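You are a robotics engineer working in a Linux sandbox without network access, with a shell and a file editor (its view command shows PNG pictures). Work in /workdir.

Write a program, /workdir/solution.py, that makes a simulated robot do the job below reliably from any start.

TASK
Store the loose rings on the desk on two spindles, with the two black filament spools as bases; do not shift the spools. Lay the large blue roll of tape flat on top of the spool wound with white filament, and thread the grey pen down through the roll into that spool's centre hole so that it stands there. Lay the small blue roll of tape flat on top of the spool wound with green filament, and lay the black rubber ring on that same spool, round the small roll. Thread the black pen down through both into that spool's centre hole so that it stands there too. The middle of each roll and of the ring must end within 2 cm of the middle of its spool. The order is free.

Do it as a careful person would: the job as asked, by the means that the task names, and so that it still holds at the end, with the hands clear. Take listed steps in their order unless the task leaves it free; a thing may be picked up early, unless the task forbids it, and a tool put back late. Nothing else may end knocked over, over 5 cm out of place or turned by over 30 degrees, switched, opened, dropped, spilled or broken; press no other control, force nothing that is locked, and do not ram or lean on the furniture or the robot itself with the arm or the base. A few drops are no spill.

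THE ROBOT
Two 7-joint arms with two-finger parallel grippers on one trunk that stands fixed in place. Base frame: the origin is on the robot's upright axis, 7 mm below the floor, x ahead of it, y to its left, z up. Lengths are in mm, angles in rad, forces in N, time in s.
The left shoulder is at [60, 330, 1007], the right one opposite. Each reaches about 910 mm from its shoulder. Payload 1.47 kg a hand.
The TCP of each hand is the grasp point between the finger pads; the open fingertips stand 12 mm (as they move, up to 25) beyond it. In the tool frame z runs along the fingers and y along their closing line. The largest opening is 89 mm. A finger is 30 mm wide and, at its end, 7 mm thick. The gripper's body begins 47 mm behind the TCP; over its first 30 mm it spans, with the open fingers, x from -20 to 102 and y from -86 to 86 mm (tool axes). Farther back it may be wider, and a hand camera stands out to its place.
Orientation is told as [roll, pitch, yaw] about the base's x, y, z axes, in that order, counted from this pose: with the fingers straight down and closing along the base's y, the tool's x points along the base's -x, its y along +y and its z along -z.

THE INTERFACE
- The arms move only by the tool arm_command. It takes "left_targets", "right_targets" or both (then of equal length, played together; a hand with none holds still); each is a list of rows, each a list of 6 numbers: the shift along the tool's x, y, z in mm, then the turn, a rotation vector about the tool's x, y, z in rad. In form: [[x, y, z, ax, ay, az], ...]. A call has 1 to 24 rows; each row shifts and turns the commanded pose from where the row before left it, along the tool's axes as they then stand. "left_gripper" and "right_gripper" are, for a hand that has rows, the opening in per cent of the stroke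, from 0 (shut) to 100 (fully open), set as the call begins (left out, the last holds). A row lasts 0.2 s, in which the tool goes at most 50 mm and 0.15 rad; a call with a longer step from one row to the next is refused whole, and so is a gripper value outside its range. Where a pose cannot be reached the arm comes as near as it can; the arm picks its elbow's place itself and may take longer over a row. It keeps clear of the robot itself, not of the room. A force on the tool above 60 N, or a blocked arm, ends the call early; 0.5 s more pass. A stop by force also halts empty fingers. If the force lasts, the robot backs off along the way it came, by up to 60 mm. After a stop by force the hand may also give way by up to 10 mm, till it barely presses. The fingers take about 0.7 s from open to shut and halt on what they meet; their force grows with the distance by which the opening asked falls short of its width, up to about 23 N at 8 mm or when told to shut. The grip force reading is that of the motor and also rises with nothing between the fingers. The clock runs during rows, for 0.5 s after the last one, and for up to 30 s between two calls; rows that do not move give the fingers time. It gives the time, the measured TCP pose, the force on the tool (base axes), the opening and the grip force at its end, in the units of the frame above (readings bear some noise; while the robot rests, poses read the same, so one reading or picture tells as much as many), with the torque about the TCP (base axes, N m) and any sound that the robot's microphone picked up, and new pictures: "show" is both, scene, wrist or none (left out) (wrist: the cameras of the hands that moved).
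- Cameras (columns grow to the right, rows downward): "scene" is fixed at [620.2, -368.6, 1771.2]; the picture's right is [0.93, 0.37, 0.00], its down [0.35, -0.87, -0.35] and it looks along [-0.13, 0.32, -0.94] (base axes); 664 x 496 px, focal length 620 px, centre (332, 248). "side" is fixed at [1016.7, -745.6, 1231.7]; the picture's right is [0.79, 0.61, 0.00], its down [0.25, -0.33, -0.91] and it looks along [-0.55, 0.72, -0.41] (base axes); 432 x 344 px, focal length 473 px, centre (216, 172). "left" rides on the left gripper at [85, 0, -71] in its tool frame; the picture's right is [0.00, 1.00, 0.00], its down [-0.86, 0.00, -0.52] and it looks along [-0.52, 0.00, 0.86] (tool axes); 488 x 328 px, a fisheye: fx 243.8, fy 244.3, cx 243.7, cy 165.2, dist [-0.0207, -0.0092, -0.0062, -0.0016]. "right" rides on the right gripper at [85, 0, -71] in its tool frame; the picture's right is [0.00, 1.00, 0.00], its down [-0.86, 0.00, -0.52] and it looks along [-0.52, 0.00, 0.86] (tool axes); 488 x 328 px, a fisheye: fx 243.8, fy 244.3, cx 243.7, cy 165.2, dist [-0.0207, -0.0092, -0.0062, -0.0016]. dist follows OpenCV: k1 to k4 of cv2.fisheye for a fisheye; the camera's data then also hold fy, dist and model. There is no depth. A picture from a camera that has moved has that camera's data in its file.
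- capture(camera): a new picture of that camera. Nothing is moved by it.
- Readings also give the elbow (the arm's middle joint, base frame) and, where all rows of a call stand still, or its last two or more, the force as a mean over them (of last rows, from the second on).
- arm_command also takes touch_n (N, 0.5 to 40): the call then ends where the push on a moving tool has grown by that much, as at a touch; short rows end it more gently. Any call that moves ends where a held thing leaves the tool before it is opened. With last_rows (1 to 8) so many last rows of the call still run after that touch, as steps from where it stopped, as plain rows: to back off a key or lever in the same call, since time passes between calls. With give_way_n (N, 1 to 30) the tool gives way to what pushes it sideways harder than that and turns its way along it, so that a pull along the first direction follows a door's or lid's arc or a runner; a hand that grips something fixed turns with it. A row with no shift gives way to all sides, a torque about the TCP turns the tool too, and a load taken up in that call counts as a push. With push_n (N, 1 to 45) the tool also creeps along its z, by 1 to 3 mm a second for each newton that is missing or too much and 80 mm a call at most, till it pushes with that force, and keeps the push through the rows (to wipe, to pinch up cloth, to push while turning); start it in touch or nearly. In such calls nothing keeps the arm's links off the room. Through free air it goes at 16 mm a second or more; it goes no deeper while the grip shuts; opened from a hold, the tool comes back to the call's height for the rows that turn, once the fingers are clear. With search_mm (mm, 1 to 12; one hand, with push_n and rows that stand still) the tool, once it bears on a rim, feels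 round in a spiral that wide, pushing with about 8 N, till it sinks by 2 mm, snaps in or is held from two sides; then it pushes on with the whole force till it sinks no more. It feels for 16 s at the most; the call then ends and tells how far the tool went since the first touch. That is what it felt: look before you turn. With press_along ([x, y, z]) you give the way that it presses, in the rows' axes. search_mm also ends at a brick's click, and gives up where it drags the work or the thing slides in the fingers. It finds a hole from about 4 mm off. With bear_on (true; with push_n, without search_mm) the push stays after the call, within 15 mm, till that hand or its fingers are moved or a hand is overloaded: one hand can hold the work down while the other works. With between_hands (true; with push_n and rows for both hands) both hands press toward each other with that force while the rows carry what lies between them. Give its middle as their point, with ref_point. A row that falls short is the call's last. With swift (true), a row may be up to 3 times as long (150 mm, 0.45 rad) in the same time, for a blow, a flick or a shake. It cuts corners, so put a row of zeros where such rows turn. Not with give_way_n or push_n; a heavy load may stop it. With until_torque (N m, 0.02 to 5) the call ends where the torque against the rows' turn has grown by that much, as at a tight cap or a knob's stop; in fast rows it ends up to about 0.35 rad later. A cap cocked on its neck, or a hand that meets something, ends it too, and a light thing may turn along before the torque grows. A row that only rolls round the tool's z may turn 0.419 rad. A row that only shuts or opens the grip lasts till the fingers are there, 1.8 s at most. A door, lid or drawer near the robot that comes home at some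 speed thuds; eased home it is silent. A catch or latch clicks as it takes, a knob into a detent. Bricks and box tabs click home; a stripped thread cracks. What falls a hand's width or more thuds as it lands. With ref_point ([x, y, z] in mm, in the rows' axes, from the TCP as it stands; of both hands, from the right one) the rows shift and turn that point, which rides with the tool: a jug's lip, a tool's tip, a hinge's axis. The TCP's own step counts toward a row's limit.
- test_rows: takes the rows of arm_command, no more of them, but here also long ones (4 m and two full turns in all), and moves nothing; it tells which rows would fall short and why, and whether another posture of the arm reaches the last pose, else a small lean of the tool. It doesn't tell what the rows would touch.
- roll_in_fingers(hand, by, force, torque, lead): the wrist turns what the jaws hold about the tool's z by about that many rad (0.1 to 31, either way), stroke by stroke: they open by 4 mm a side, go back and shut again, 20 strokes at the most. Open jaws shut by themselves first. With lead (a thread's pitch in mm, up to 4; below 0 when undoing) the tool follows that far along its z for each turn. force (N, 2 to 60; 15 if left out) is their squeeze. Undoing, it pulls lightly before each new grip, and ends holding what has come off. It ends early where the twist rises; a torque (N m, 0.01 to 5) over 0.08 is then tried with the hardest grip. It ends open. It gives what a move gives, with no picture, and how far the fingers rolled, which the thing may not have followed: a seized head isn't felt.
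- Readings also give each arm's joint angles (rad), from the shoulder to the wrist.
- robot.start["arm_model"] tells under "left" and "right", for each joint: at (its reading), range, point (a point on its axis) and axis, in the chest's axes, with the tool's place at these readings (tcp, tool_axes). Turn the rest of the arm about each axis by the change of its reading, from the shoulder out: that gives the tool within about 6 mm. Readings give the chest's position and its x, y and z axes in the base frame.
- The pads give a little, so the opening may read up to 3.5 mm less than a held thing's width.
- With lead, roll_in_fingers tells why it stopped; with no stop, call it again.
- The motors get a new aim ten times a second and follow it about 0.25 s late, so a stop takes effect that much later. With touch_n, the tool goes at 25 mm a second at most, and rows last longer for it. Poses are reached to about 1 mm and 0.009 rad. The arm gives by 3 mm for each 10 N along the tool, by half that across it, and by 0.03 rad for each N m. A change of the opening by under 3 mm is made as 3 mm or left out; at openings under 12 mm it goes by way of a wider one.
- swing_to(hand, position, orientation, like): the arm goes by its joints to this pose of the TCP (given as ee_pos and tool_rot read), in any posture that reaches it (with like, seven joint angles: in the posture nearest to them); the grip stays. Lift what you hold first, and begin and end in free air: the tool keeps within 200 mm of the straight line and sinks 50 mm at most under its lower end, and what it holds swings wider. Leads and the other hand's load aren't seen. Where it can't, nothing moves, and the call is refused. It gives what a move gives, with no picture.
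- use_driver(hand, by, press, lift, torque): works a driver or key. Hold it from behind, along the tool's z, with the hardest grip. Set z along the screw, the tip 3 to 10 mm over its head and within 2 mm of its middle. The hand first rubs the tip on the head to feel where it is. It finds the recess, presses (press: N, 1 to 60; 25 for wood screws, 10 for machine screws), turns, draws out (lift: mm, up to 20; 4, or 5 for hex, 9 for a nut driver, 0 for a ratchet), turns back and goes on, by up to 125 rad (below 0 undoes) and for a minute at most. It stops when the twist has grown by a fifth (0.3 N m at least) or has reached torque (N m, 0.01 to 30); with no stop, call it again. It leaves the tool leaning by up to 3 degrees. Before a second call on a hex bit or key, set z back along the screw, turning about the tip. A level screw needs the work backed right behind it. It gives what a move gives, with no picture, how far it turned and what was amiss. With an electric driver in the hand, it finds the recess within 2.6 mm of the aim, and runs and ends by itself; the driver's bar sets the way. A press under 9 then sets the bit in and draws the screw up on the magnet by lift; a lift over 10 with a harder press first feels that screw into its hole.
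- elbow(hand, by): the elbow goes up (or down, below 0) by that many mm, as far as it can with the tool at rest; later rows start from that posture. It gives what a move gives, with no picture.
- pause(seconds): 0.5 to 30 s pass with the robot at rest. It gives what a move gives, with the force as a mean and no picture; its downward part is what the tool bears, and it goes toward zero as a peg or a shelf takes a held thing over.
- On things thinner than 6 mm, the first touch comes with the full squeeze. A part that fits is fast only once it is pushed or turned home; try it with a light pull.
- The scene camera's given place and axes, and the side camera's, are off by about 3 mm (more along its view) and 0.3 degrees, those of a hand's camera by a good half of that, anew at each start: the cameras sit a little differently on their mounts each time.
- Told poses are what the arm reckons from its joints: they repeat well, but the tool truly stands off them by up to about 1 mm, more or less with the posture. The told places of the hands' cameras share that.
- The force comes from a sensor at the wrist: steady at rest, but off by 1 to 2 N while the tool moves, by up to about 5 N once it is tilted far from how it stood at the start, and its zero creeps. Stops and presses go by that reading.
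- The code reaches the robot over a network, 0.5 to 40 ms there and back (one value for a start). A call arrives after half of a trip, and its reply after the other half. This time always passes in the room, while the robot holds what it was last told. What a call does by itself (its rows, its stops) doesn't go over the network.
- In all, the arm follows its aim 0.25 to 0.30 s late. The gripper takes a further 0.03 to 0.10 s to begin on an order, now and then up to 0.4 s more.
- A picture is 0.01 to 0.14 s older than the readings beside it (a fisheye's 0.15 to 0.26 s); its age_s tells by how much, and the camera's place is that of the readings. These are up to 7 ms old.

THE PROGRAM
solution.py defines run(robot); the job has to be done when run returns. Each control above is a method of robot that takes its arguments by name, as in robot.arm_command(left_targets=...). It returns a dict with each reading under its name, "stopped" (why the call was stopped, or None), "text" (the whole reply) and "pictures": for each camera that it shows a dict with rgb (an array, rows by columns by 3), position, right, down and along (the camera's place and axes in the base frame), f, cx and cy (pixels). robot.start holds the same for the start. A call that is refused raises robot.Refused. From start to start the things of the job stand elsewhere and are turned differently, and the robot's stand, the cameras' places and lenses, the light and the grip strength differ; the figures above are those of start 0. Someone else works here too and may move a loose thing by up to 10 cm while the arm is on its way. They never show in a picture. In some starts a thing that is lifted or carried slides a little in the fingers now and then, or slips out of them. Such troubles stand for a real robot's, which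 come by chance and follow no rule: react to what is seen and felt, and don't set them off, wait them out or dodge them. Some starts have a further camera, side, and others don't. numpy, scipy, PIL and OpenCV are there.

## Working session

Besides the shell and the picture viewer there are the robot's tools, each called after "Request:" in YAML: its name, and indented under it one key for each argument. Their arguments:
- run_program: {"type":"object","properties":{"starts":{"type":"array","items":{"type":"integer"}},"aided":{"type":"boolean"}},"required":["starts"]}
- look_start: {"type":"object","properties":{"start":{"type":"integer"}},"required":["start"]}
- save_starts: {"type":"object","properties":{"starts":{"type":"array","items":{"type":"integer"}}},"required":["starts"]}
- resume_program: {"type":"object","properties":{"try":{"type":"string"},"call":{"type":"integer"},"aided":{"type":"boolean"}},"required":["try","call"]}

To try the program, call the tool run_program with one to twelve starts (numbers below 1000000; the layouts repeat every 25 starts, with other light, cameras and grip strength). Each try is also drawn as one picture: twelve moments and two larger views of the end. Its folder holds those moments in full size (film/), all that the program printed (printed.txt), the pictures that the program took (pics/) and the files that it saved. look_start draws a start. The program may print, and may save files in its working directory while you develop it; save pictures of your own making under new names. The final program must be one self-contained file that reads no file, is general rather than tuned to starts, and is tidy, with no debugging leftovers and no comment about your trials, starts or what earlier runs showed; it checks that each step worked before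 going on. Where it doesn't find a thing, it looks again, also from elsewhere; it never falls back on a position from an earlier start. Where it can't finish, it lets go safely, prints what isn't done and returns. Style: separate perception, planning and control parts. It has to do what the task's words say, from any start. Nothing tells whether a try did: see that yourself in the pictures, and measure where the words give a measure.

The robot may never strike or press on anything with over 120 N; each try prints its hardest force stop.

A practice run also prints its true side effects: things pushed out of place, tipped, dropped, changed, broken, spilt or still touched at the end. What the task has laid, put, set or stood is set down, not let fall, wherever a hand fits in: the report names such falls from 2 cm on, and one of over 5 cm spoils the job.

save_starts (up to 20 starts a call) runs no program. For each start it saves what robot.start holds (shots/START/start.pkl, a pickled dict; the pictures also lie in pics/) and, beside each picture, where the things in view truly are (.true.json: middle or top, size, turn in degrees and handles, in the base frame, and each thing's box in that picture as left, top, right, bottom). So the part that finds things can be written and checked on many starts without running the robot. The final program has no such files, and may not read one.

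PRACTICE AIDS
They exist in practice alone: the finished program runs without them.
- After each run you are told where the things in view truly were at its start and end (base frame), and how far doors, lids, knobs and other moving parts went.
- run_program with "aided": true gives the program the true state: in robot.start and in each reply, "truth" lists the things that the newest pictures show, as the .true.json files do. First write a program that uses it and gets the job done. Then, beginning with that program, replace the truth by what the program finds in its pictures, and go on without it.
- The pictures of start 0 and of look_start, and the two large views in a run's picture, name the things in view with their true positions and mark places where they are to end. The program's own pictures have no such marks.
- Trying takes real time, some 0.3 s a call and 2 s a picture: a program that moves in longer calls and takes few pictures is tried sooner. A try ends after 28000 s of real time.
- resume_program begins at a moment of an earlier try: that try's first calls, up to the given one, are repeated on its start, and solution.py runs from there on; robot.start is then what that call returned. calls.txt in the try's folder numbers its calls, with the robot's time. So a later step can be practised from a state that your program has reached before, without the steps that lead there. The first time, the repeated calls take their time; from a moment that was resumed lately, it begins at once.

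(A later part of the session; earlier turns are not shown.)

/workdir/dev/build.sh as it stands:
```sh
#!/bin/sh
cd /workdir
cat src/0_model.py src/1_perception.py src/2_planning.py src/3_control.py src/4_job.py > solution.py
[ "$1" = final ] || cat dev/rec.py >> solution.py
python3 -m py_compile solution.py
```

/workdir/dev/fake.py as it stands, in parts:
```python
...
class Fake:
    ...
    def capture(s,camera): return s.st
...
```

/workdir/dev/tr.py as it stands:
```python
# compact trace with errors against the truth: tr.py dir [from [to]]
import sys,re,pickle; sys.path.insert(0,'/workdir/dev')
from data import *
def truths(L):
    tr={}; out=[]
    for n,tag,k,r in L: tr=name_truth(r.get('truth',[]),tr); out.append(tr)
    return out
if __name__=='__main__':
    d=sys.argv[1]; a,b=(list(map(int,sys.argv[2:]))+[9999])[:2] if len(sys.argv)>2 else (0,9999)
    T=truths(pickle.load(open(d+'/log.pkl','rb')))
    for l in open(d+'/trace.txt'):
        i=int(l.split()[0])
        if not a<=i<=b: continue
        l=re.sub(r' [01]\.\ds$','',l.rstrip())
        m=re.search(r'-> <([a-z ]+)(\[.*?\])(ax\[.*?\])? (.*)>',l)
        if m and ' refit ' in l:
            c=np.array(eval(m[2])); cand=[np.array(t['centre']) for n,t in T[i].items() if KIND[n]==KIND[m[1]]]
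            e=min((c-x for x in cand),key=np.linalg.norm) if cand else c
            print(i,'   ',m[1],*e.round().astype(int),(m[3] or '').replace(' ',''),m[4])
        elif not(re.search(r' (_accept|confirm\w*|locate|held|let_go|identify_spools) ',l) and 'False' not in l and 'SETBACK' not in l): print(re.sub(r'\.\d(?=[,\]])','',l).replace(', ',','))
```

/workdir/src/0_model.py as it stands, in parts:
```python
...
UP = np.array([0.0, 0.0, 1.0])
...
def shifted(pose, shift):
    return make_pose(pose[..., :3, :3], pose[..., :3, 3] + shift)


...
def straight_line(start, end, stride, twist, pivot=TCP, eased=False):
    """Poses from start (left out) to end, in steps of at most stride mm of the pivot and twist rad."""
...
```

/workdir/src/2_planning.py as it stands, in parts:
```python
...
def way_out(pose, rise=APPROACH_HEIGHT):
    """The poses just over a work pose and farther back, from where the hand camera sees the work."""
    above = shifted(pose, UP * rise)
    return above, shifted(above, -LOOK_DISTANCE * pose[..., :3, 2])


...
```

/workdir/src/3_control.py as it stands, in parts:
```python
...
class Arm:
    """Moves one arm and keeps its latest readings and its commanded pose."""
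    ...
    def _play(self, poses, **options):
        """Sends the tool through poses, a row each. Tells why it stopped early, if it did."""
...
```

View /tmp/m.png

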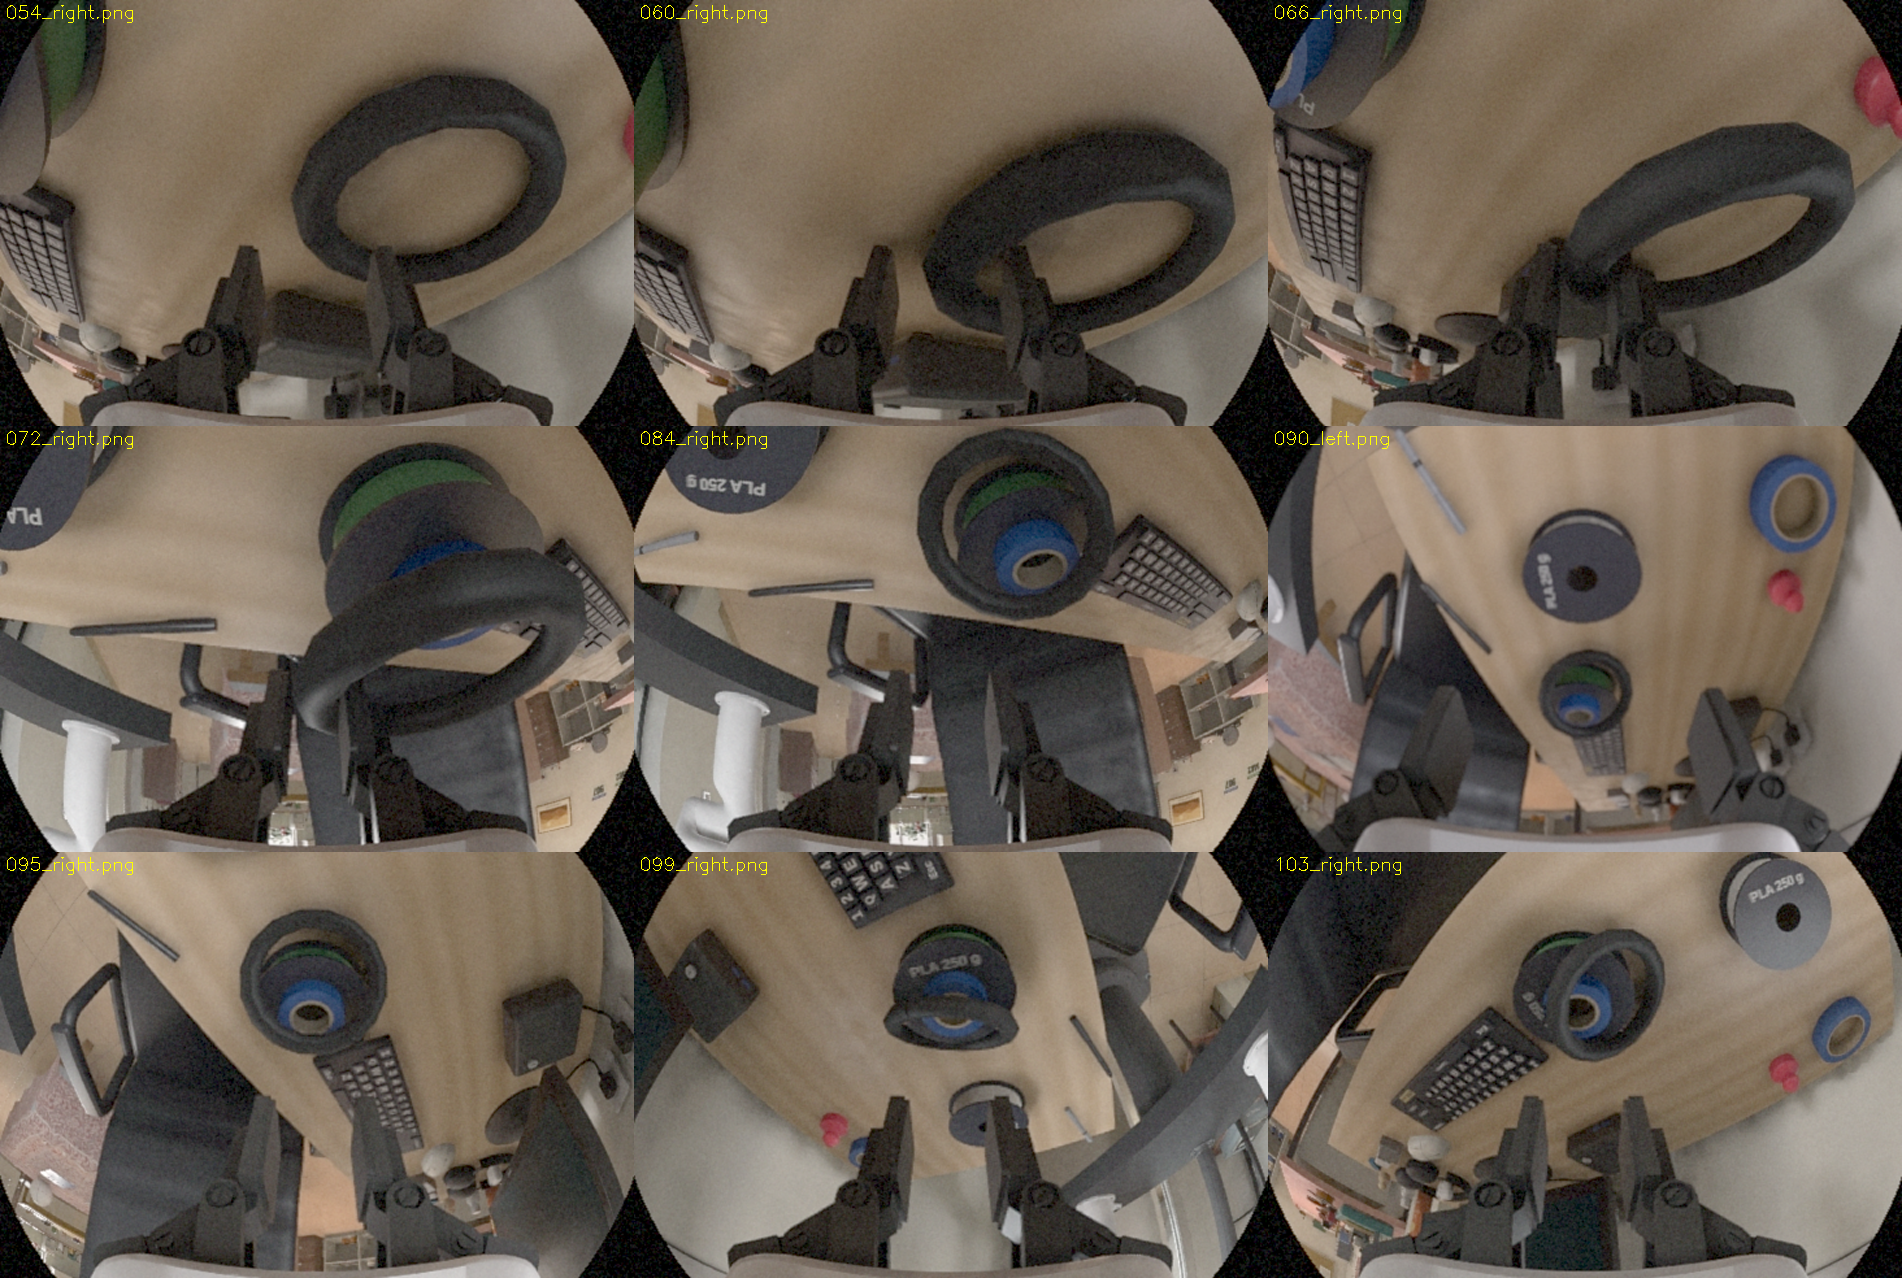

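```bash
cd /workdir && cat dev/common.py dev/base.py | head -80; cat dev/t_seat5.py | head -60; cat dev/ed.py; cat dev/v.py; ls runs | tr '\n' ' '
```

```text
import sys,time; sys.path.insert(0,'/workdir/dev')
from data import *
exec(open('/workdir/src/0_model.py').read()+open('/workdir/src/1_perception.py').read())
D=pickle.load(open('/workdir/dev/desk.pkl','rb'))
def tdesk(s):
    O,u,v,z=D[s%25]; return Desk(np.r_[O,z],np.array([[*u,0],[*v,0],[0,0,1.]]))
def tool(r):
    h=r['cam']; return make_pose(Rotation.from_euler('xyz',r['rd'][h+'_tool_rot']).as_matrix()@FINGERS_DOWN,r['rd'][h+'_ee_pos'])
CAMS={}
def mkview(r):
    return CAMS.setdefault((r['dir'],r['cam']),HandCamera()).view(r['pic'],tool(r),r['rd'][r['cam']+'_width']) if r['cam'] in HANDS else View(r['pic'])
def tthings(r):
    out={}
    for n,t in r['truth'].items():
        a=np.radians(t['yaw']); ax=UP
        if n in PENS and np.diff(t['foot_top_z'])[0]<100: ax=np.array([np.cos(a),np.sin(a),0])
        out[n]=Thing(n,np.array(t['centre'],float),ax)
    return out
def draw(r,view,things,hid=(),k=1):
    im=gamma(r['pic']['rgb']).copy(); im[view.usable<.5]=im[view.usable<.5]//2+np.uint8([60,0,0]); im=cv2.resize(im,None,fx=k,fy=k,interpolation=cv2.INTER_CUBIC)
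    for t in things:
        p=outline(t,view.eye)[0]
        for u in view.project(p[view.shows(p,[*things,*hid])]): cv2.circle(im,tuple(((u+.5)*k-.5).round().astype(int).tolist()),k//2,(0,255,0),-1)
    return im
def crop(r,v,things,hid=(),half=80,k=2):
    im=np.pad(draw(r,v,things,hid,k),((400,400),(400,400),(0,0))); x,y=np.clip(v.project(things[0].centre),0,r['pic']['rgb'].shape[1::-1]).astype(int)*k+400
    return im[y-half*k:y+half*k,x-half*k:x+half*k]
import numpy as np, pickle, time, os, sys
from scipy.spatial.transform import Rotation as Rot
R0=np.diag([-1.,1,-1])
def rpy2R(r): return Rot.from_euler('xyz',r).as_matrix()@R0
def R2rpy(R): return Rot.from_matrix(R@R0).as_euler('xyz')
def ori(yaw,pitch=0,roll=0): return rpy2R([roll,pitch,yaw])
LOG=[]
class A:
    def __init__(s,robot):
        s.r=robot; s.s=robot.start
        s.cmd={h:s.pose(h) for h in('left','right')}
    def pose(s,h): return np.array(s.s[h+'_ee_pos']),rpy2R(s.s[h+'_tool_rot'])
    def rec(s,tag,r):
        if 'left_ee_pos' in r: s.s=r
        LOG.append((tag,r)); return r
    def move(s,h,p=None,R=None,grip=None,step=40,ang=0.12,tag='',hold=0,chunk=24,**kw):
        p0,Ra=s.cmd[h]
        p=p0 if p is None else np.array(p,float); R=Ra if R is None else R
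        rv=Rot.from_matrix(Ra.T@R).as_rotvec()
        n=max(1,int(np.ceil(max(np.linalg.norm(p-p0)/step,np.linalg.norm(rv)/ang))))
        rows=[]
        for i in range(n):
            Ri=Ra@Rot.from_rotvec(rv*i/n).as_matrix()
            rows.append([*(Ri.T@(p-p0)/n),*(rv/n)])
        rows+=[[0]*6]*hold
        rows=[[float(x) for x in r] for r in rows]
        for i in range(0,len(rows),chunk):
            k=dict(kw); k[h+'_targets']=rows[i:i+chunk]
            if grip is not None: k[h+'_gripper']=grip
            if i+chunk<len(rows): k.pop('show',None)
            r=s.rec(tag,s.r.arm_command(**k))
            if r['stopped']: break
        s.cmd[h]=(p,R)
        if r['stopped'] or np.linalg.norm(s.pose(h)[0]-p)>5: s.cmd[h]=s.pose(h)
        print(tag,h,'t',r['t'],'want',p.round(1),'got',r[h+'_ee_pos'],r[h+'_tool_rot'],'F',r[h+'_ft_force'],'w',r[h+'_width'],r[h+'_finger_force'],'q',r[h+'_joint angles'],r['stopped'])
        return r
    def cap(s,c,tag=''):
        r=s.r.capture(camera=c); LOG.append((tag,r)); return r
def save(): pickle.dump(LOG,open('log.pkl','wb'))
def things(r):
    t=r['truth']
    if isinstance(t,dict): t=t.get('things',t)
    return t
import sys,re; sys.path.insert(0,'/workdir/dev')
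from common import *
S=pickle.load(open('/tmp/s1.pkl','rb'))+pickle.load(open('/tmp/s2.pkl','rb')); ims=[]
for k in S:
    r=k['r']
    if f"{r['s']}:{r['i']}" not in sys.argv: continue
    T=tthings(r); d=tdesk(r['s']); d.corner[2]=T[WHITE_SPOOL].foot[2]; P=tool(r); n=min(PENS,key=lambda m:np.linalg.norm(T[m].centre-P[:3,3]))
    cam=HandCamera(); cam.offsets=list(k['off']); v=cam.view(r['pic'],P,r['rd'][r['cam']+'_width']); s=Sight(v,d); h=Thing(n,k['c'],k['a']).moved(P)
    a=np.arange(-.2,.061,.02); Ms=P@make_pose(turn((0,1.,0),a),np.zeros(3))@np.linalg.inv(P)
    for co in(True,False):
        su,c=s.evidence([h],[],Ms,co); print(r['s'],co,su.shape[1],(100*(su.mean(1)+.25*c.mean(1))).round(0).astype(int))
    x,y=v.project(h.foot).astype(int); f=lambda im:np.pad(im,((200,200),(200,200),(0,0)))[(y+20)*5:(y+120)*5,(x+20)*5:(x+60)*5]
    ims+=[f(draw(r,v,[h],(),5)),f(draw(r,v,[],(),5))]
print(a.round(2)); montage(ims,8)
M,P,L,C,J=['/workdir/src/'+x for x in('0_model.py','1_perception.py','2_planning.py','3_control.py','4_job.py')]
def sub(path, old, new):
    s=open(path).read(); assert s.count(old)==1,(path,old,s.count(old)); open(path,'w').write(s.replace(old,new))
def between(path, a, b, new):
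    s=open(path).read(); i=s.index(a); j=s.index(b,i+1) if b else len(s); open(path,'w').write(s[:i]+new+s[j:])
import sys; sys.path.insert(0,'/workdir/dev')
from data import *
R=load([sys.argv[1]]); ids=list(map(int,sys.argv[2:]))
montage([cv2.resize(gamma(r['pic']['rgb']),(488,328)) for r in R if r['i'] in ids],3 if len(ids)>4 else 2)
002_start0 003_start0 004_start0 005_start0 005_start4 006_start1 006_start11 006_start12 006_start13 006_start2 006_start3 006_start5 006_start7 007_start3 008_start13 009_start13 010_start0 010_start1 010_start13 010_start4 011_start13 012_start13 013_start13 014_start13 015_start12 016_start0 016_start2 017_start1 017_start11 017_start13 017_start3 017_start4 017_start5 018_start1 018_start3 018_start4 018_start6 018_start7 018_start8 019_start8 020_start8 021_start10 021_start12 021_start14 021_start8 021_start9 022_start12 023_start27 023_start28 023_start30 023_start31 023_start32 023_start33 023_start34 023_start35 024_start50 024_start51 024_start52 024_start53 024_start54 024_start55 025_start53 026_start53 027_start50 027_start51 027_start52 027_start54 027_start56 027_start57 028_start58 028_start59 028_start60 028_start61 029_start75 029_start76 029_start77 029_start78 029_start79 029_start80 029_start81 029_start82 029_start85 029_start87 029_start88 029_start89 030_start100 030_start101 030_start105 030_start112 031_start125 031_start130 031_start133 031_start137 032_start151 032_start152 032_start153 032_start154 032_start156 032_start157 032_start159 032_start160 032_start161 032_start162 032_start163 032_start164 033_start15 033_start16 033_start17 033_start18 033_start19 033_start20 033_start21 033_start22 033_start23 033_start24 035_start16 035_start41 035_start66 035_start91 036_start188 036_start189 036_start190 036_start191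 036_start192 036_start193 036_start194 036_start195 036_start196 036_start197 036_start198 036_start199 
```

```bash
cd /workdir && cp solution.py dev/final_v2.py && cp -r src dev/src_v2 && dev/build.sh && echo "ROUNDS=4" >> solution.py && cat dev/data.py dev/calls.py
```

```text
import pickle,glob,json,numpy as np,cv2,os
KIND={'rubber ring':'ball stand','small roll':'insulating tape','large roll':'masking tape','grey pen':'pen','black pen':'pen','white spool':'filament spool','green spool':'filament spool','red toy':'rubber stress toy'}
def name_truth(T,prev):
    out=dict(prev)
    for n,k in KIND.items():
        c=[t for t in T if t['name']==k]
        if k in('pen','filament spool'):
            if len(c)==2: out[n]=c[n in('black pen','green spool')]
            elif len(c)==1 and n in prev:
                twins=[m for m in KIND if KIND[m]==k and m in prev]
                if min(twins,key=lambda m:np.linalg.norm(np.subtract(prev[m]['centre'],c[0]['centre'])))==n: out[n]=c[0]
        elif c: out[n]=c[0]
    return out
def load(dirs):
    R=[]
    for d in dirs:
        L=pickle.load(open(d+'/log.pkl','rb')); tr={}; s=int(d.split('start')[-1])
        for i,(n,tag,k,r) in enumerate(L):
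            tr=name_truth(r.get('truth',[]),tr)
            if 't' in r: rd={a:b for a,b in r.items() if a not in('pictures','truth','text')}
            if n=='capture': R.append(dict(s=s,i=i,tag=tag,cam=k['camera'],pic=r['pictures'][k['camera']],truth=tr,rd=rd,dir=d))
    return R
def gamma(im,g=.6): return (255*(np.clip(im,0,255)/255.)**g).astype(np.uint8)
def montage(ims,n,f='/tmp/a.png'):
    ims=list(ims)
    while len(ims)%n: ims.append(ims[0]*0)
    m=np.vstack([np.hstack(ims[i:i+n]) for i in range(0,len(ims),n)]); cv2.imwrite(f,m[:,:,::-1] if m.ndim==3 else m)
if __name__=='__main__':
    R=load(sorted(glob.glob('/workdir/runs/00[56]_*'))); pickle.dump(R,open('/workdir/dev/set1.pkl','wb')); print(len(R))
import sys,pickle; sys.path.insert(0,'/workdir/dev')
from tr import *
d=sys.argv[1]; a,b=map(int,sys.argv[2:4]); L=pickle.load(open(d+'/log.pkl','rb')); T=truths(L)
for i in range(a,min(b+1,len(L))):
    n,tag,k,r=L[i]
    if n in('capture',): continue
    h=k.get('hand') or ('left' if 'left_targets' in k else 'right' if 'right_targets' in k else None)
    ch=[f"{m}{np.array(t['centre']).astype(int).tolist()}t{t['tilt']:.0f}".replace(', ',',') for m,t in T[i].items() if m in T[i-1] and (np.abs(np.subtract(t['centre'],T[i-1][m]['centre'])).max()>1 or abs(t['tilt']-T[i-1][m]['tilt'])>1)]
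    if h: print(i,r['t'],'<'.join([x for x in tag.split('<') if x[:1] not in '_'][:2]),h[0],np.round(r[h+'_ee_pos']).astype(int),'w',r[h+'_width'],'g',r[h+'_finger_force'],'F',np.round(r[h+'_ft_force']).astype(int),(r['stopped'] or '')[11:65].replace(f'({h} hand)',''),*ch)
    elif ch: print(i,n,*ch)
```

Request:
run_program:
  starts: [190]
  aided: true

```text
start 190: the program ran to its end; ended at 353 s after 229 calls; force stops 0; side effects: none; picture: runs/037_start190/film.png
truly, at the start (base frame, mm): masking tape middle [715.0, 155.0, 743.0], turned 32.0 degrees; filament spool middle [563.0, -44.0, 750.0], turned 126.0 degrees; pen middle [378.0, -30.0, 735.0], turned -37.0 degrees; insulating tape middle [524.0, 141.0, 740.0], turned 22.0 degrees; filament spool middle [676.0, -236.0, 750.0], turned -152.0 degrees; ball stand middle [829.0, -80.0, 740.0], turned 46.0 degrees; pen middle [464.0, -199.0, 735.0], turned -33.0 degrees; keyboard esc key middle [724.0, -354.0, 745.0], slid to -0.0 (shut 0.0, open 3.0); keyboard letter z key middle [748.0, -351.0, 745.0], slid to -0.0 (shut 0.0, open 3.0); keyboard letter a key middle [758.0, -333.0, 745.0], slid to -0.0 (shut 0.0, open 3.0); keyboard letter x key middle [760.0, -367.0, 745.0], slid to -0.0 (shut 0.0, open 3.0); keyboard letter s key middle [770.0, -348.0, 745.0], slid to -0.0 (shut 0.0, open 3.0); keyboard letter q key middle [770.0, -316.0, 745.0], slid to -0.0 (shut 0.0, open 3.0); keyboard letter c key middle [772.0, -382.0, 745.0], slid to -0.0 (shut 0.0, open 3.0); keyboard letter w key middle [782.0, -332.0, 745.0], slid to -0.0 (shut 0.0, open 3.0); keyboard letter d key middle [782.0, -364.0, 745.0], slid to -0.0 (shut 0.0, open 3.0)
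truly, at the end (base frame, mm): masking tape middle [562.0, -45.0, 783.0], turned 13.0 degrees; filament spool middle [563.0, -44.0, 750.0], turned 126.0 degrees; pen middle [563.0, -45.0, 800.0], turned 20.0 degrees; insulating tape middle [676.0, -236.0, 780.0], turned -23.0 degrees; filament spool middle [676.0, -236.0, 750.0], turned -152.0 degrees; ball stand middle [683.0, -233.0, 780.0], turned -86.0 degrees; pen middle [676.0, -234.0, 800.0], turned -165.0 degrees; flannel shirt middle [437.0, 626.0, 1430.0], turned -49.0 degrees
truly, parts that move: keyboard esc key slides from 0 (shut) to 3 (open) mm: -0 at the start, -0 to -0 on the way, -0 at the end; keyboard letter z key slides from 0 (shut) to 3 (open) mm: -0 at the start, -0 to -0 on the way, -0 at the end; keyboard letter a key slides from 0 (shut) to 3 (open) mm: -0 at the start, -0 to -0 on the way, -0 at the end; keyboard letter x key slides from 0 (shut) to 3 (open) mm: -0 at the start, -0 to -0 on the way, -0 at the end; keyboard letter s key slides from 0 (shut) to 3 (open) mm: -0 at the start, -0 to -0 on the way, -0 at the end; keyboard letter q key slides from 0 (shut) to 3 (open) mm: -0 at the start, -0 to -0 on the way, -0 at the end; keyboard letter c key slides from 0 (shut) to 3 (open) mm: -0 at the start, -0 to -0 on the way, -0 at the end; keyboard letter w key slides from 0 (shut) to 3 (open) mm: -0 at the start, -0 to -0 on the way, -0 at the end
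Setback: the grey pen slipped.
```

```bash
cd /workdir && cat > solution.py <<'EOF'
import pickle
def run(robot):
    r=robot.pause(seconds=0.5); c=robot.capture(camera="right")
    print({k:v for k,v in r.items() if k.startswith('right')})
    print([t for t in c['truth'] if t['name'] in('ball stand','insulating tape')])
    print(robot.start.keys())
    pickle.dump((robot.start,r,c),open('snap.pkl','wb'))
EOF
```

```text
(no output)
```

Request:
resume_program:
  try: "036_start190"
  call: 53
  aided: true

```text
start 190: the program ran to its end; ended at 76 s after 2 calls; force stops 0; side effects: ball ring is still touched; picture: runs/038_start190/film.png
truly, at the start (base frame, mm): masking tape middle [715.0, 155.0, 743.0], turned 32.0 degrees; filament spool middle [563.0, -44.0, 750.0], turned 126.0 degrees; pen middle [378.0, -30.0, 735.0], turned -37.0 degrees; insulating tape middle [524.0, 141.0, 740.0], turned 22.0 degrees; filament spool middle [676.0, -236.0, 750.0], turned -152.0 degrees; ball stand middle [829.0, -80.0, 740.0], turned 46.0 degrees; pen middle [464.0, -199.0, 735.0], turned -33.0 degrees; keyboard esc key middle [724.0, -354.0, 745.0], slid to -0.0 (shut 0.0, open 3.0); keyboard letter z key middle [748.0, -351.0, 745.0], slid to -0.0 (shut 0.0, open 3.0); keyboard letter a key middle [758.0, -333.0, 745.0], slid to -0.0 (shut 0.0, open 3.0); keyboard letter x key middle [760.0, -367.0, 745.0], slid to -0.0 (shut 0.0, open 3.0); keyboard letter s key middle [770.0, -348.0, 745.0], slid to -0.0 (shut 0.0, open 3.0); keyboard letter q key middle [770.0, -316.0, 745.0], slid to -0.0 (shut 0.0, open 3.0); keyboard letter c key middle [772.0, -382.0, 745.0], slid to -0.0 (shut 0.0, open 3.0); keyboard letter w key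 middle [782.0, -332.0, 745.0], slid to -0.0 (shut 0.0, open 3.0); keyboard letter d key middle [782.0, -364.0, 745.0], slid to -0.0 (shut 0.0, open 3.0)
truly, at the end (base frame, mm): masking tape middle [715.0, 155.0, 743.0], turned 32.0 degrees; filament spool middle [563.0, -44.0, 750.0], turned 126.0 degrees; pen middle [378.0, -30.0, 735.0], turned -37.0 degrees; insulating tape middle [676.0, -236.0, 780.0], turned -19.0 degrees; filament spool middle [676.0, -236.0, 750.0], turned -152.0 degrees; ball stand middle [825.0, -79.0, 813.0], turned 49.0 degrees; pen middle [464.0, -199.0, 735.0], turned -33.0 degrees; keyboard one key middle [780.0, -298.0, 745.0], slid to -0.0 (shut 0.0, open 3.0); computer middle [974.0, -188.0, 754.0], turned -48.0 degrees; computer power button middle [972.0, -231.0, 781.0], slid to -0.0 (shut 0.0, open 2.0); keyboard two key middle [792.0, -313.0, 745.0], slid to -0.0 (shut 0.0, open 3.0); keyboard letter q key middle [770.0, -316.0, 745.0], slid to -0.0 (shut 0.0, open 3.0); keyboard three key middle [804.0, -329.0, 745.0], slid to -0.0 (shut 0.0, open 3.0); keyboard letter w key middle [782.0, -332.0, 745.0], slid to -0.0 (shut 0.0, open 3.0); keyboard letter a key middle [758.0, -333.0, 745.0], slid to -0.0 (shut 0.0, open 3.0); rubber stress toy middle [799.0, 70.0, 756.0], turned -48.0 degrees
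truly, parts that move: keyboard esc key slides from 0 (shut) to 3 (open) mm: -0 at the start, -0 to -0 on the way, -0 at the end; keyboard letter z key slides from 0 (shut) to 3 (open) mm: -0 at the start, -0 to -0 on the way, -0 at the end; keyboard letter a key slides from 0 (shut) to 3 (open) mm: -0 at the start, -0 to -0 on the way, -0 at the end; keyboard letter x key slides from 0 (shut) to 3 (open) mm: -0 at the start, -0 to -0 on the way, -0 at the end; keyboard letter s key slides from 0 (shut) to 3 (open) mm: -0 at the start, -0 to -0 on the way, -0 at the end; keyboard letter q key slides from 0 (shut) to 3 (open) mm: -0 at the start, -0 to -0 on the way, -0 at the end; keyboard letter c key slides from 0 (shut) to 3 (open) mm: -0 at the start, -0 to -0 on the way, -0 at the end; keyboard letter w key slides from 0 (shut) to 3 (open) mm: -0 at the start, -0 to -0 on the way, -0 at the end
{'right_ee_pos': [808.3, -135.6, 839.9], 'right_tool_rot': [0.0, -0.349, -0.26], 'right_ft_force': [0.5, 0.0, -2.1], 'right_mean force': [0.52, -0.08, -2.2], 'right_torque': [-0.13, 0.1, 0.01], 'right_width': 20.3, 'right_finger_force': 23.0, 'right_joint angles': [0.288, 1.061, 0.021, 0.881, -0.253, 0.916, -2.457], 'right_elbow': [329.0, -249.0, 1104.1]}
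[{'name': 'insulating tape', 'centre': [676.0, -236.0, 780.0], 'size': [62.0, 62.0, 19.0], 'yaw': -19.0, 'tilt': 0, 'foot_top_z': [770.0, 789.0]}, {'name': 'ball stand', 'centre': [825.0, -79.0, 813.0], 'size': [147.0, 147.0, 28.0], 'yaw': 49.0, 'tilt': 9, 'foot_top_z': [784.0, 843.0]}]
dict_keys(['stopped', 'text', 't', 'left_ee_pos', 'left_tool_rot', 'left_ft_force', 'left_mean force', 'left_torque', 'left_width', 'left_finger_force', 'left_joint angles', 'left_elbow', 'right_ee_pos', 'right_tool_rot', 'right_ft_force', 'right_mean force', 'right_torque', 'right_width', 'right_finger_force', 'right_joint angles', 'right_elbow', 'chest position', 'chest axes', 'truth', 'pictures', 'arm_model'])
```

Request:
resume_program:
  try: "036_start190"
  call: 57
  aided: true

```text
start 190: the program ran to its end; ended at 83 s after 2 calls; force stops 0; side effects: ball ring is still touched; picture: runs/039_start190/film.png
truly, at the start (base frame, mm): masking tape middle [715.0, 155.0, 743.0], turned 32.0 degrees; filament spool middle [563.0, -44.0, 750.0], turned 126.0 degrees; pen middle [378.0, -30.0, 735.0], turned -37.0 degrees; insulating tape middle [524.0, 141.0, 740.0], turned 22.0 degrees; filament spool middle [676.0, -236.0, 750.0], turned -152.0 degrees; ball stand middle [829.0, -80.0, 740.0], turned 46.0 degrees; pen middle [464.0, -199.0, 735.0], turned -33.0 degrees; keyboard esc key middle [724.0, -354.0, 745.0], slid to -0.0 (shut 0.0, open 3.0); keyboard letter z key middle [748.0, -351.0, 745.0], slid to -0.0 (shut 0.0, open 3.0); keyboard letter a key middle [758.0, -333.0, 745.0], slid to -0.0 (shut 0.0, open 3.0); keyboard letter x key middle [760.0, -367.0, 745.0], slid to -0.0 (shut 0.0, open 3.0); keyboard letter s key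 middle [770.0, -348.0, 745.0], slid to -0.0 (shut 0.0, open 3.0); keyboard letter q key middle [770.0, -316.0, 745.0], slid to -0.0 (shut 0.0, open 3.0); keyboard letter c key middle [772.0, -382.0, 745.0], slid to -0.0 (shut 0.0, open 3.0); keyboard letter w key middle [782.0, -332.0, 745.0], slid to -0.0 (shut 0.0, open 3.0); keyboard letter d key middle [782.0, -364.0, 745.0], slid to -0.0 (shut 0.0, open 3.0)
truly, at the end (base frame, mm): masking tape middle [715.0, 155.0, 743.0], turned 32.0 degrees; filament spool middle [563.0, -44.0, 750.0], turned 126.0 degrees; pen middle [378.0, -30.0, 735.0], turned -37.0 degrees; insulating tape middle [676.0, -236.0, 780.0], turned -19.0 degrees; filament spool middle [676.0, -236.0, 750.0], turned -152.0 degrees; ball stand middle [669.0, -232.0, 820.0], turned -55.0 degrees; pen middle [464.0, -199.0, 735.0], turned -33.0 degrees; keyboard esc key middle [724.0, -354.0, 745.0], slid to -0.0 (shut 0.0, open 3.0); keyboard one key middle [780.0, -298.0, 745.0], slid to -0.0 (shut 0.0, open 3.0); keyboard letter q key middle [770.0, -316.0, 745.0], slid to -0.0 (shut 0.0, open 3.0); keyboard letter a key middle [758.0, -333.0, 745.0], slid to -0.0 (shut 0.0, open 3.0); keyboard letter z key middle [748.0, -351.0, 745.0], slid to -0.0 (shut 0.0, open 3.0); keyboard two key middle [792.0, -313.0, 745.0], slid to -0.0 (shut 0.0, open 3.0); keyboard letter w key middle [782.0, -332.0, 745.0], slid to -0.0 (shut 0.0, open 3.0); keyboard letter s key middle [770.0, -348.0, 745.0], slid to -0.0 (shut 0.0, open 3.0); keyboard letter x key middle [760.0, -367.0, 745.0], slid to -0.0 (shut 0.0, open 3.0)
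truly, parts that move: keyboard esc key slides from 0 (shut) to 3 (open) mm: -0 at the start, -0 to -0 on the way, -0 at the end; keyboard letter z key slides from 0 (shut) to 3 (open) mm: -0 at the start, -0 to -0 on the way, -0 at the end; keyboard letter a key slides from 0 (shut) to 3 (open) mm: -0 at the start, -0 to -0 on the way, -0 at the end; keyboard letter x key slides from 0 (shut) to 3 (open) mm: -0 at the start, -0 to -0 on the way, -0 at the end; keyboard letter s key slides from 0 (shut) to 3 (open) mm: -0 at the start, -0 to -0 on the way, -0 at the end; keyboard letter q key slides from 0 (shut) to 3 (open) mm: -0 at the start, -0 to -0 on the way, -0 at the end; keyboard letter c key slides from 0 (shut) to 3 (open) mm: -0 at the start, -0 to -0 on the way, -0 at the end; keyboard letter w key slides from 0 (shut) to 3 (open) mm: -0 at the start, -0 to -0 on the way, -0 at the end
{'right_ee_pos': [617.9, -198.3, 841.7], 'right_tool_rot': [0.08, -0.485, -2.112], 'right_ft_force': [-0.2, -0.3, -2.0], 'right_mean force': [-0.23, -0.3, -2.09], 'right_torque': [0.12, 0.07, 0.03], 'right_width': 20.3, 'right_finger_force': 24.0, 'right_joint angles': [0.656, 0.792, -0.417, 1.337, -0.087, 1.377, -0.712], 'right_elbow': [265.0, -199.0, 1179.1]}
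[{'name': 'insulating tape', 'centre': [676.0, -236.0, 780.0], 'size': [62.0, 62.0, 19.0], 'yaw': -19.0, 'tilt': 0, 'foot_top_z': [770.0, 789.0]}, {'name': 'ball stand', 'centre': [669.0, -232.0, 820.0], 'size': [147.0, 147.0, 28.0], 'yaw': -55.0, 'tilt': 0, 'foot_top_z': [805.0, 834.0]}]
dict_keys(['stopped', 'text', 't', 'left_ee_pos', 'left_tool_rot', 'left_ft_force', 'left_mean force', 'left_torque', 'left_width', 'left_finger_force', 'left_joint angles', 'left_elbow', 'right_ee_pos', 'right_tool_rot', 'right_ft_force', 'right_mean force', 'right_torque', 'right_width', 'right_finger_force', 'right_joint angles', 'right_elbow', 'chest position', 'chest axes', 'truth', 'pictures', 'arm_model'])
```

```bash
cd /workdir && sed -i '/start.keys/d' solution.py
```

```text
(no output)
```

Request:
resume_program:
  try: "036_start190"
  call: 62
  aided: true

```text
start 190: the program ran to its end; ended at 90 s after 2 calls; force stops 0; side effects: ball ring is still touched; picture: runs/040_start190/film.png
truly, at the start (base frame, mm): masking tape middle [715.0, 155.0, 743.0], turned 32.0 degrees; filament spool middle [563.0, -44.0, 750.0], turned 126.0 degrees; pen middle [378.0, -30.0, 735.0], turned -37.0 degrees; insulating tape middle [524.0, 141.0, 740.0], turned 22.0 degrees; filament spool middle [676.0, -236.0, 750.0], turned -152.0 degrees; ball stand middle [829.0, -80.0, 740.0], turned 46.0 degrees; pen middle [464.0, -199.0, 735.0], turned -33.0 degrees; keyboard esc key middle [724.0, -354.0, 745.0], slid to -0.0 (shut 0.0, open 3.0); keyboard letter z key middle [748.0, -351.0, 745.0], slid to -0.0 (shut 0.0, open 3.0); keyboard letter a key middle [758.0, -333.0, 745.0], slid to -0.0 (shut 0.0, open 3.0); keyboard letter x key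 middle [760.0, -367.0, 745.0], slid to -0.0 (shut 0.0, open 3.0); keyboard letter s key middle [770.0, -348.0, 745.0], slid to -0.0 (shut 0.0, open 3.0); keyboard letter q key middle [770.0, -316.0, 745.0], slid to -0.0 (shut 0.0, open 3.0); keyboard letter c key middle [772.0, -382.0, 745.0], slid to -0.0 (shut 0.0, open 3.0); keyboard letter w key middle [782.0, -332.0, 745.0], slid to -0.0 (shut 0.0, open 3.0); keyboard letter d key middle [782.0, -364.0, 745.0], slid to -0.0 (shut 0.0, open 3.0)
truly, at the end (base frame, mm): masking tape middle [715.0, 155.0, 743.0], turned 32.0 degrees; filament spool middle [563.0, -44.0, 750.0], turned 126.0 degrees; pen middle [378.0, -30.0, 735.0], turned -37.0 degrees; insulating tape middle [674.0, -234.0, 780.0], turned -21.0 degrees; filament spool middle [674.0, -235.0, 750.0], turned -154.0 degrees; ball stand middle [670.0, -231.0, 786.0], turned -54.0 degrees; pen middle [464.0, -199.0, 735.0], turned -33.0 degrees; keyboard esc key middle [724.0, -354.0, 745.0], slid to -0.0 (shut 0.0, open 3.0); keyboard one key middle [780.0, -298.0, 745.0], slid to -0.0 (shut 0.0, open 3.0); keyboard letter q key middle [770.0, -316.0, 745.0], slid to -0.0 (shut 0.0, open 3.0); keyboard letter a key middle [758.0, -333.0, 745.0], slid to -0.0 (shut 0.0, open 3.0); keyboard letter z key middle [748.0, -351.0, 745.0], slid to -0.0 (shut 0.0, open 3.0); keyboard two key middle [792.0, -313.0, 745.0], slid to -0.0 (shut 0.0, open 3.0); keyboard letter w key middle [782.0, -332.0, 745.0], slid to -0.0 (shut 0.0, open 3.0); keyboard letter s key middle [770.0, -348.0, 745.0], slid to -0.0 (shut 0.0, open 3.0); keyboard letter x key middle [760.0, -367.0, 745.0], slid to -0.0 (shut 0.0, open 3.0)
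truly, parts that move: keyboard esc key slides from 0 (shut) to 3 (open) mm: -0 at the start, -0 to -0 on the way, -0 at the end; keyboard letter z key slides from 0 (shut) to 3 (open) mm: -0 at the start, -0 to -0 on the way, -0 at the end; keyboard letter a key slides from 0 (shut) to 3 (open) mm: -0 at the start, -0 to -0 on the way, -0 at the end; keyboard letter x key slides from 0 (shut) to 3 (open) mm: -0 at the start, -0 to -0 on the way, -0 at the end; keyboard letter s key slides from 0 (shut) to 3 (open) mm: -0 at the start, -0 to -0 on the way, -0 at the end; keyboard letter q key slides from 0 (shut) to 3 (open) mm: -0 at the start, -0 to -0 on the way, -0 at the end; keyboard letter c key slides from 0 (shut) to 3 (open) mm: -0 at the start, -0 to -0 on the way, -0 at the end; keyboard letter w key slides from 0 (shut) to 3 (open) mm: -0 at the start, -0 to -0 on the way, -0 at the end
{'right_ee_pos': [618.3, -198.7, 811.1], 'right_tool_rot': [0.086, -0.488, -2.117], 'right_ft_force': [0.1, -0.6, -0.3], 'right_mean force': [0.0, -0.53, -0.88], 'right_torque': [-0.11, -0.08, 0.06], 'right_width': 19.9, 'right_finger_force': 22.5, 'right_joint angles': [0.649, 0.831, -0.403, 1.358, -0.086, 1.319, -0.691], 'right_elbow': [271.1, -196.1, 1168.8]}
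[{'name': 'insulating tape', 'centre': [674.0, -234.0, 780.0], 'size': [62.0, 62.0, 19.0], 'yaw': -21.0, 'tilt': 0, 'foot_top_z': [770.0, 789.0]}, {'name': 'ball stand', 'centre': [670.0, -231.0, 786.0], 'size': [147.0, 147.0, 28.0], 'yaw': -54.0, 'tilt': 4, 'foot_top_z': [765.0, 807.0]}]
```

Request:
resume_program:
  try: "036_start190"
  call: 64
  aided: true

```text
start 190: the program ran to its end; ended at 94 s after 2 calls; force stops 0; side effects: none; picture: runs/041_start190/film.png
truly, at the start (base frame, mm): masking tape middle [715.0, 155.0, 743.0], turned 32.0 degrees; filament spool middle [563.0, -44.0, 750.0], turned 126.0 degrees; pen middle [378.0, -30.0, 735.0], turned -37.0 degrees; insulating tape middle [524.0, 141.0, 740.0], turned 22.0 degrees; filament spool middle [676.0, -236.0, 750.0], turned -152.0 degrees; ball stand middle [829.0, -80.0, 740.0], turned 46.0 degrees; pen middle [464.0, -199.0, 735.0], turned -33.0 degrees; keyboard esc key middle [724.0, -354.0, 745.0], slid to -0.0 (shut 0.0, open 3.0); keyboard letter z key middle [748.0, -351.0, 745.0], slid to -0.0 (shut 0.0, open 3.0); keyboard letter a key middle [758.0, -333.0, 745.0], slid to -0.0 (shut 0.0, open 3.0); keyboard letter x key middle [760.0, -367.0, 745.0], slid to -0.0 (shut 0.0, open 3.0); keyboard letter s key middle [770.0, -348.0, 745.0], slid to -0.0 (shut 0.0, open 3.0); keyboard letter q key middle [770.0, -316.0, 745.0], slid to -0.0 (shut 0.0, open 3.0); keyboard letter c key middle [772.0, -382.0, 745.0], slid to -0.0 (shut 0.0, open 3.0); keyboard letter w key middle [782.0, -332.0, 745.0], slid to -0.0 (shut 0.0, open 3.0); keyboard letter d key middle [782.0, -364.0, 745.0], slid to -0.0 (shut 0.0, open 3.0)
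truly, at the end (base frame, mm): masking tape middle [715.0, 155.0, 743.0], turned 32.0 degrees; filament spool middle [563.0, -44.0, 750.0], turned 126.0 degrees; pen middle [378.0, -30.0, 735.0], turned -37.0 degrees; insulating tape middle [675.0, -234.0, 780.0], turned -21.0 degrees; filament spool middle [674.0, -235.0, 750.0], turned -154.0 degrees; ball stand middle [669.0, -230.0, 780.0], turned -54.0 degrees; pen middle [464.0, -199.0, 735.0], turned -33.0 degrees; keyboard esc key middle [724.0, -354.0, 745.0], slid to -0.0 (shut 0.0, open 3.0); keyboard one key middle [780.0, -298.0, 745.0], slid to -0.0 (shut 0.0, open 3.0); keyboard letter q key middle [770.0, -316.0, 745.0], slid to -0.0 (shut 0.0, open 3.0); keyboard letter a key middle [758.0, -333.0, 745.0], slid to -0.0 (shut 0.0, open 3.0); keyboard letter z key middle [748.0, -351.0, 745.0], slid to -0.0 (shut 0.0, open 3.0); keyboard two key middle [792.0, -313.0, 745.0], slid to -0.0 (shut 0.0, open 3.0); keyboard letter w key middle [782.0, -332.0, 745.0], slid to -0.0 (shut 0.0, open 3.0); keyboard letter s key middle [770.0, -348.0, 745.0], slid to -0.0 (shut 0.0, open 3.0); keyboard letter x key middle [760.0, -367.0, 745.0], slid to -0.0 (shut 0.0, open 3.0)
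truly, parts that move: keyboard esc key slides from 0 (shut) to 3 (open) mm: -0 at the start, -0 to -0 on the way, -0 at the end; keyboard letter z key slides from 0 (shut) to 3 (open) mm: -0 at the start, -0 to -0 on the way, -0 at the end; keyboard letter a key slides from 0 (shut) to 3 (open) mm: -0 at the start, -0 to -0 on the way, -0 at the end; keyboard letter x key slides from 0 (shut) to 3 (open) mm: -0 at the start, -0 to -0 on the way, -0 at the end; keyboard letter s key slides from 0 (shut) to 3 (open) mm: -0 at the start, -0 to -0 on the way, -0 at the end; keyboard letter q key slides from 0 (shut) to 3 (open) mm: -0 at the start, -0 to -0 on the way, -0 at the end; keyboard letter c key slides from 0 (shut) to 3 (open) mm: -0 at the start, -0 to -0 on the way, -0 at the end; keyboard letter w key slides from 0 (shut) to 3 (open) mm: -0 at the start, -0 to -0 on the way, -0 at the end
{'right_ee_pos': [618.4, -198.8, 810.6], 'right_tool_rot': [0.084, -0.485, -2.115], 'right_ft_force': [-0.3, -0.4, 0.0], 'right_mean force': [-0.28, -0.41, 0.05], 'right_torque': [0.04, -0.06, 0.03], 'right_width': 24.6, 'right_finger_force': 0.1, 'right_joint angles': [0.646, 0.833, -0.401, 1.356, -0.084, 1.318, -0.693], 'right_elbow': [271.0, -196.0, 1168.1]}
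[{'name': 'insulating tape', 'centre': [675.0, -234.0, 780.0], 'size': [62.0, 62.0, 19.0], 'yaw': -21.0, 'tilt': 0, 'foot_top_z': [770.0, 789.0]}, {'name': 'ball stand', 'centre': [669.0, -230.0, 780.0], 'size': [147.0, 147.0, 28.0], 'yaw': -54.0, 'tilt': 0, 'foot_top_z': [766.0, 794.0]}]
```

Request:
resume_program:
  try: "036_start190"
  call: 65
  aided: true

```text
start 190: the program ran to its end; ended at 95 s after 2 calls; force stops 0; side effects: none; picture: runs/042_start190/film.png
truly, at the start (base frame, mm): masking tape middle [715.0, 155.0, 743.0], turned 32.0 degrees; filament spool middle [563.0, -44.0, 750.0], turned 126.0 degrees; pen middle [378.0, -30.0, 735.0], turned -37.0 degrees; insulating tape middle [524.0, 141.0, 740.0], turned 22.0 degrees; filament spool middle [676.0, -236.0, 750.0], turned -152.0 degrees; ball stand middle [829.0, -80.0, 740.0], turned 46.0 degrees; pen middle [464.0, -199.0, 735.0], turned -33.0 degrees; keyboard esc key middle [724.0, -354.0, 745.0], slid to -0.0 (shut 0.0, open 3.0); keyboard letter z key middle [748.0, -351.0, 745.0], slid to -0.0 (shut 0.0, open 3.0); keyboard letter a key middle [758.0, -333.0, 745.0], slid to -0.0 (shut 0.0, open 3.0); keyboard letter x key middle [760.0, -367.0, 745.0], slid to -0.0 (shut 0.0, open 3.0); keyboard letter s key middle [770.0, -348.0, 745.0], slid to -0.0 (shut 0.0, open 3.0); keyboard letter q key middle [770.0, -316.0, 745.0], slid to -0.0 (shut 0.0, open 3.0); keyboard letter c key middle [772.0, -382.0, 745.0], slid to -0.0 (shut 0.0, open 3.0); keyboard letter w key middle [782.0, -332.0, 745.0], slid to -0.0 (shut 0.0, open 3.0); keyboard letter d key middle [782.0, -364.0, 745.0], slid to -0.0 (shut 0.0, open 3.0)
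truly, at the end (base frame, mm): masking tape middle [715.0, 155.0, 743.0], turned 32.0 degrees; filament spool middle [563.0, -44.0, 750.0], turned 126.0 degrees; pen middle [378.0, -30.0, 735.0], turned -37.0 degrees; insulating tape middle [675.0, -234.0, 780.0], turned -21.0 degrees; filament spool middle [674.0, -235.0, 750.0], turned -154.0 degrees; ball stand middle [669.0, -230.0, 780.0], turned -54.0 degrees; pen middle [464.0, -199.0, 735.0], turned -33.0 degrees; keyboard esc key middle [724.0, -354.0, 745.0], slid to -0.0 (shut 0.0, open 3.0); keyboard one key middle [780.0, -298.0, 745.0], slid to -0.0 (shut 0.0, open 3.0); keyboard letter q key middle [770.0, -316.0, 745.0], slid to -0.0 (shut 0.0, open 3.0); keyboard letter a key middle [758.0, -333.0, 745.0], slid to -0.0 (shut 0.0, open 3.0); keyboard letter z key middle [748.0, -351.0, 745.0], slid to -0.0 (shut 0.0, open 3.0); keyboard two key middle [792.0, -313.0, 745.0], slid to -0.0 (shut 0.0, open 3.0); keyboard letter w key middle [782.0, -332.0, 745.0], slid to -0.0 (shut 0.0, open 3.0); keyboard letter s key middle [770.0, -348.0, 745.0], slid to -0.0 (shut 0.0, open 3.0); keyboard letter x key middle [760.0, -367.0, 745.0], slid to -0.0 (shut 0.0, open 3.0)
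truly, parts that move: keyboard esc key slides from 0 (shut) to 3 (open) mm: -0 at the start, -0 to -0 on the way, -0 at the end; keyboard letter z key slides from 0 (shut) to 3 (open) mm: -0 at the start, -0 to -0 on the way, -0 at the end; keyboard letter a key slides from 0 (shut) to 3 (open) mm: -0 at the start, -0 to -0 on the way, -0 at the end; keyboard letter x key slides from 0 (shut) to 3 (open) mm: -0 at the start, -0 to -0 on the way, -0 at the end; keyboard letter s key slides from 0 (shut) to 3 (open) mm: -0 at the start, -0 to -0 on the way, -0 at the end; keyboard letter q key slides from 0 (shut) to 3 (open) mm: -0 at the start, -0 to -0 on the way, -0 at the end; keyboard letter c key slides from 0 (shut) to 3 (open) mm: -0 at the start, -0 to -0 on the way, -0 at the end; keyboard letter w key slides from 0 (shut) to 3 (open) mm: -0 at the start, -0 to -0 on the way, -0 at the end
{'right_ee_pos': [618.4, -198.7, 810.6], 'right_tool_rot': [0.084, -0.485, -2.115], 'right_ft_force': [-0.4, -0.3, 0.0], 'right_mean force': [-0.29, -0.4, 0.06], 'right_torque': [0.04, -0.07, 0.04], 'right_width': 30.4, 'right_finger_force': 0.1, 'right_joint angles': [0.648, 0.833, -0.401, 1.356, -0.084, 1.318, -0.693], 'right_elbow': [271.0, -196.0, 1168.1]}
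[{'name': 'insulating tape', 'centre': [675.0, -234.0, 780.0], 'size': [62.0, 62.0, 19.0], 'yaw': -21.0, 'tilt': 0, 'foot_top_z': [770.0, 789.0]}, {'name': 'ball stand', 'centre': [669.0, -230.0, 780.0], 'size': [147.0, 147.0, 28.0], 'yaw': -54.0, 'tilt': 0, 'foot_top_z': [766.0, 794.0]}]
```

```bash
cd /workdir && dev/build.sh final && cat >> solution.py <<'EOF'
def run(robot):
    arm=Arm(robot,'right')
    def say(tag):
        r=robot.pause(seconds=0.5); c=robot.capture(camera="right")
        print(tag,r['right_ee_pos'],r['right_ft_force'],[(t['centre'],t['tilt']) for t in c['truth'] if t['name'] in('ball stand',)])
    say('0'); robot.pause(seconds=3); say('wait')
    above,look=way_out(arm.aim); a=arm.aim
    for h in (6,12,18,26,35):
        arm._play([shifted(a,UP*h)]); say(h)
    for p in straight_line(above,look,22,1):
        arm._play([p]); say('back')
EOF
```

```text
(no output)
```

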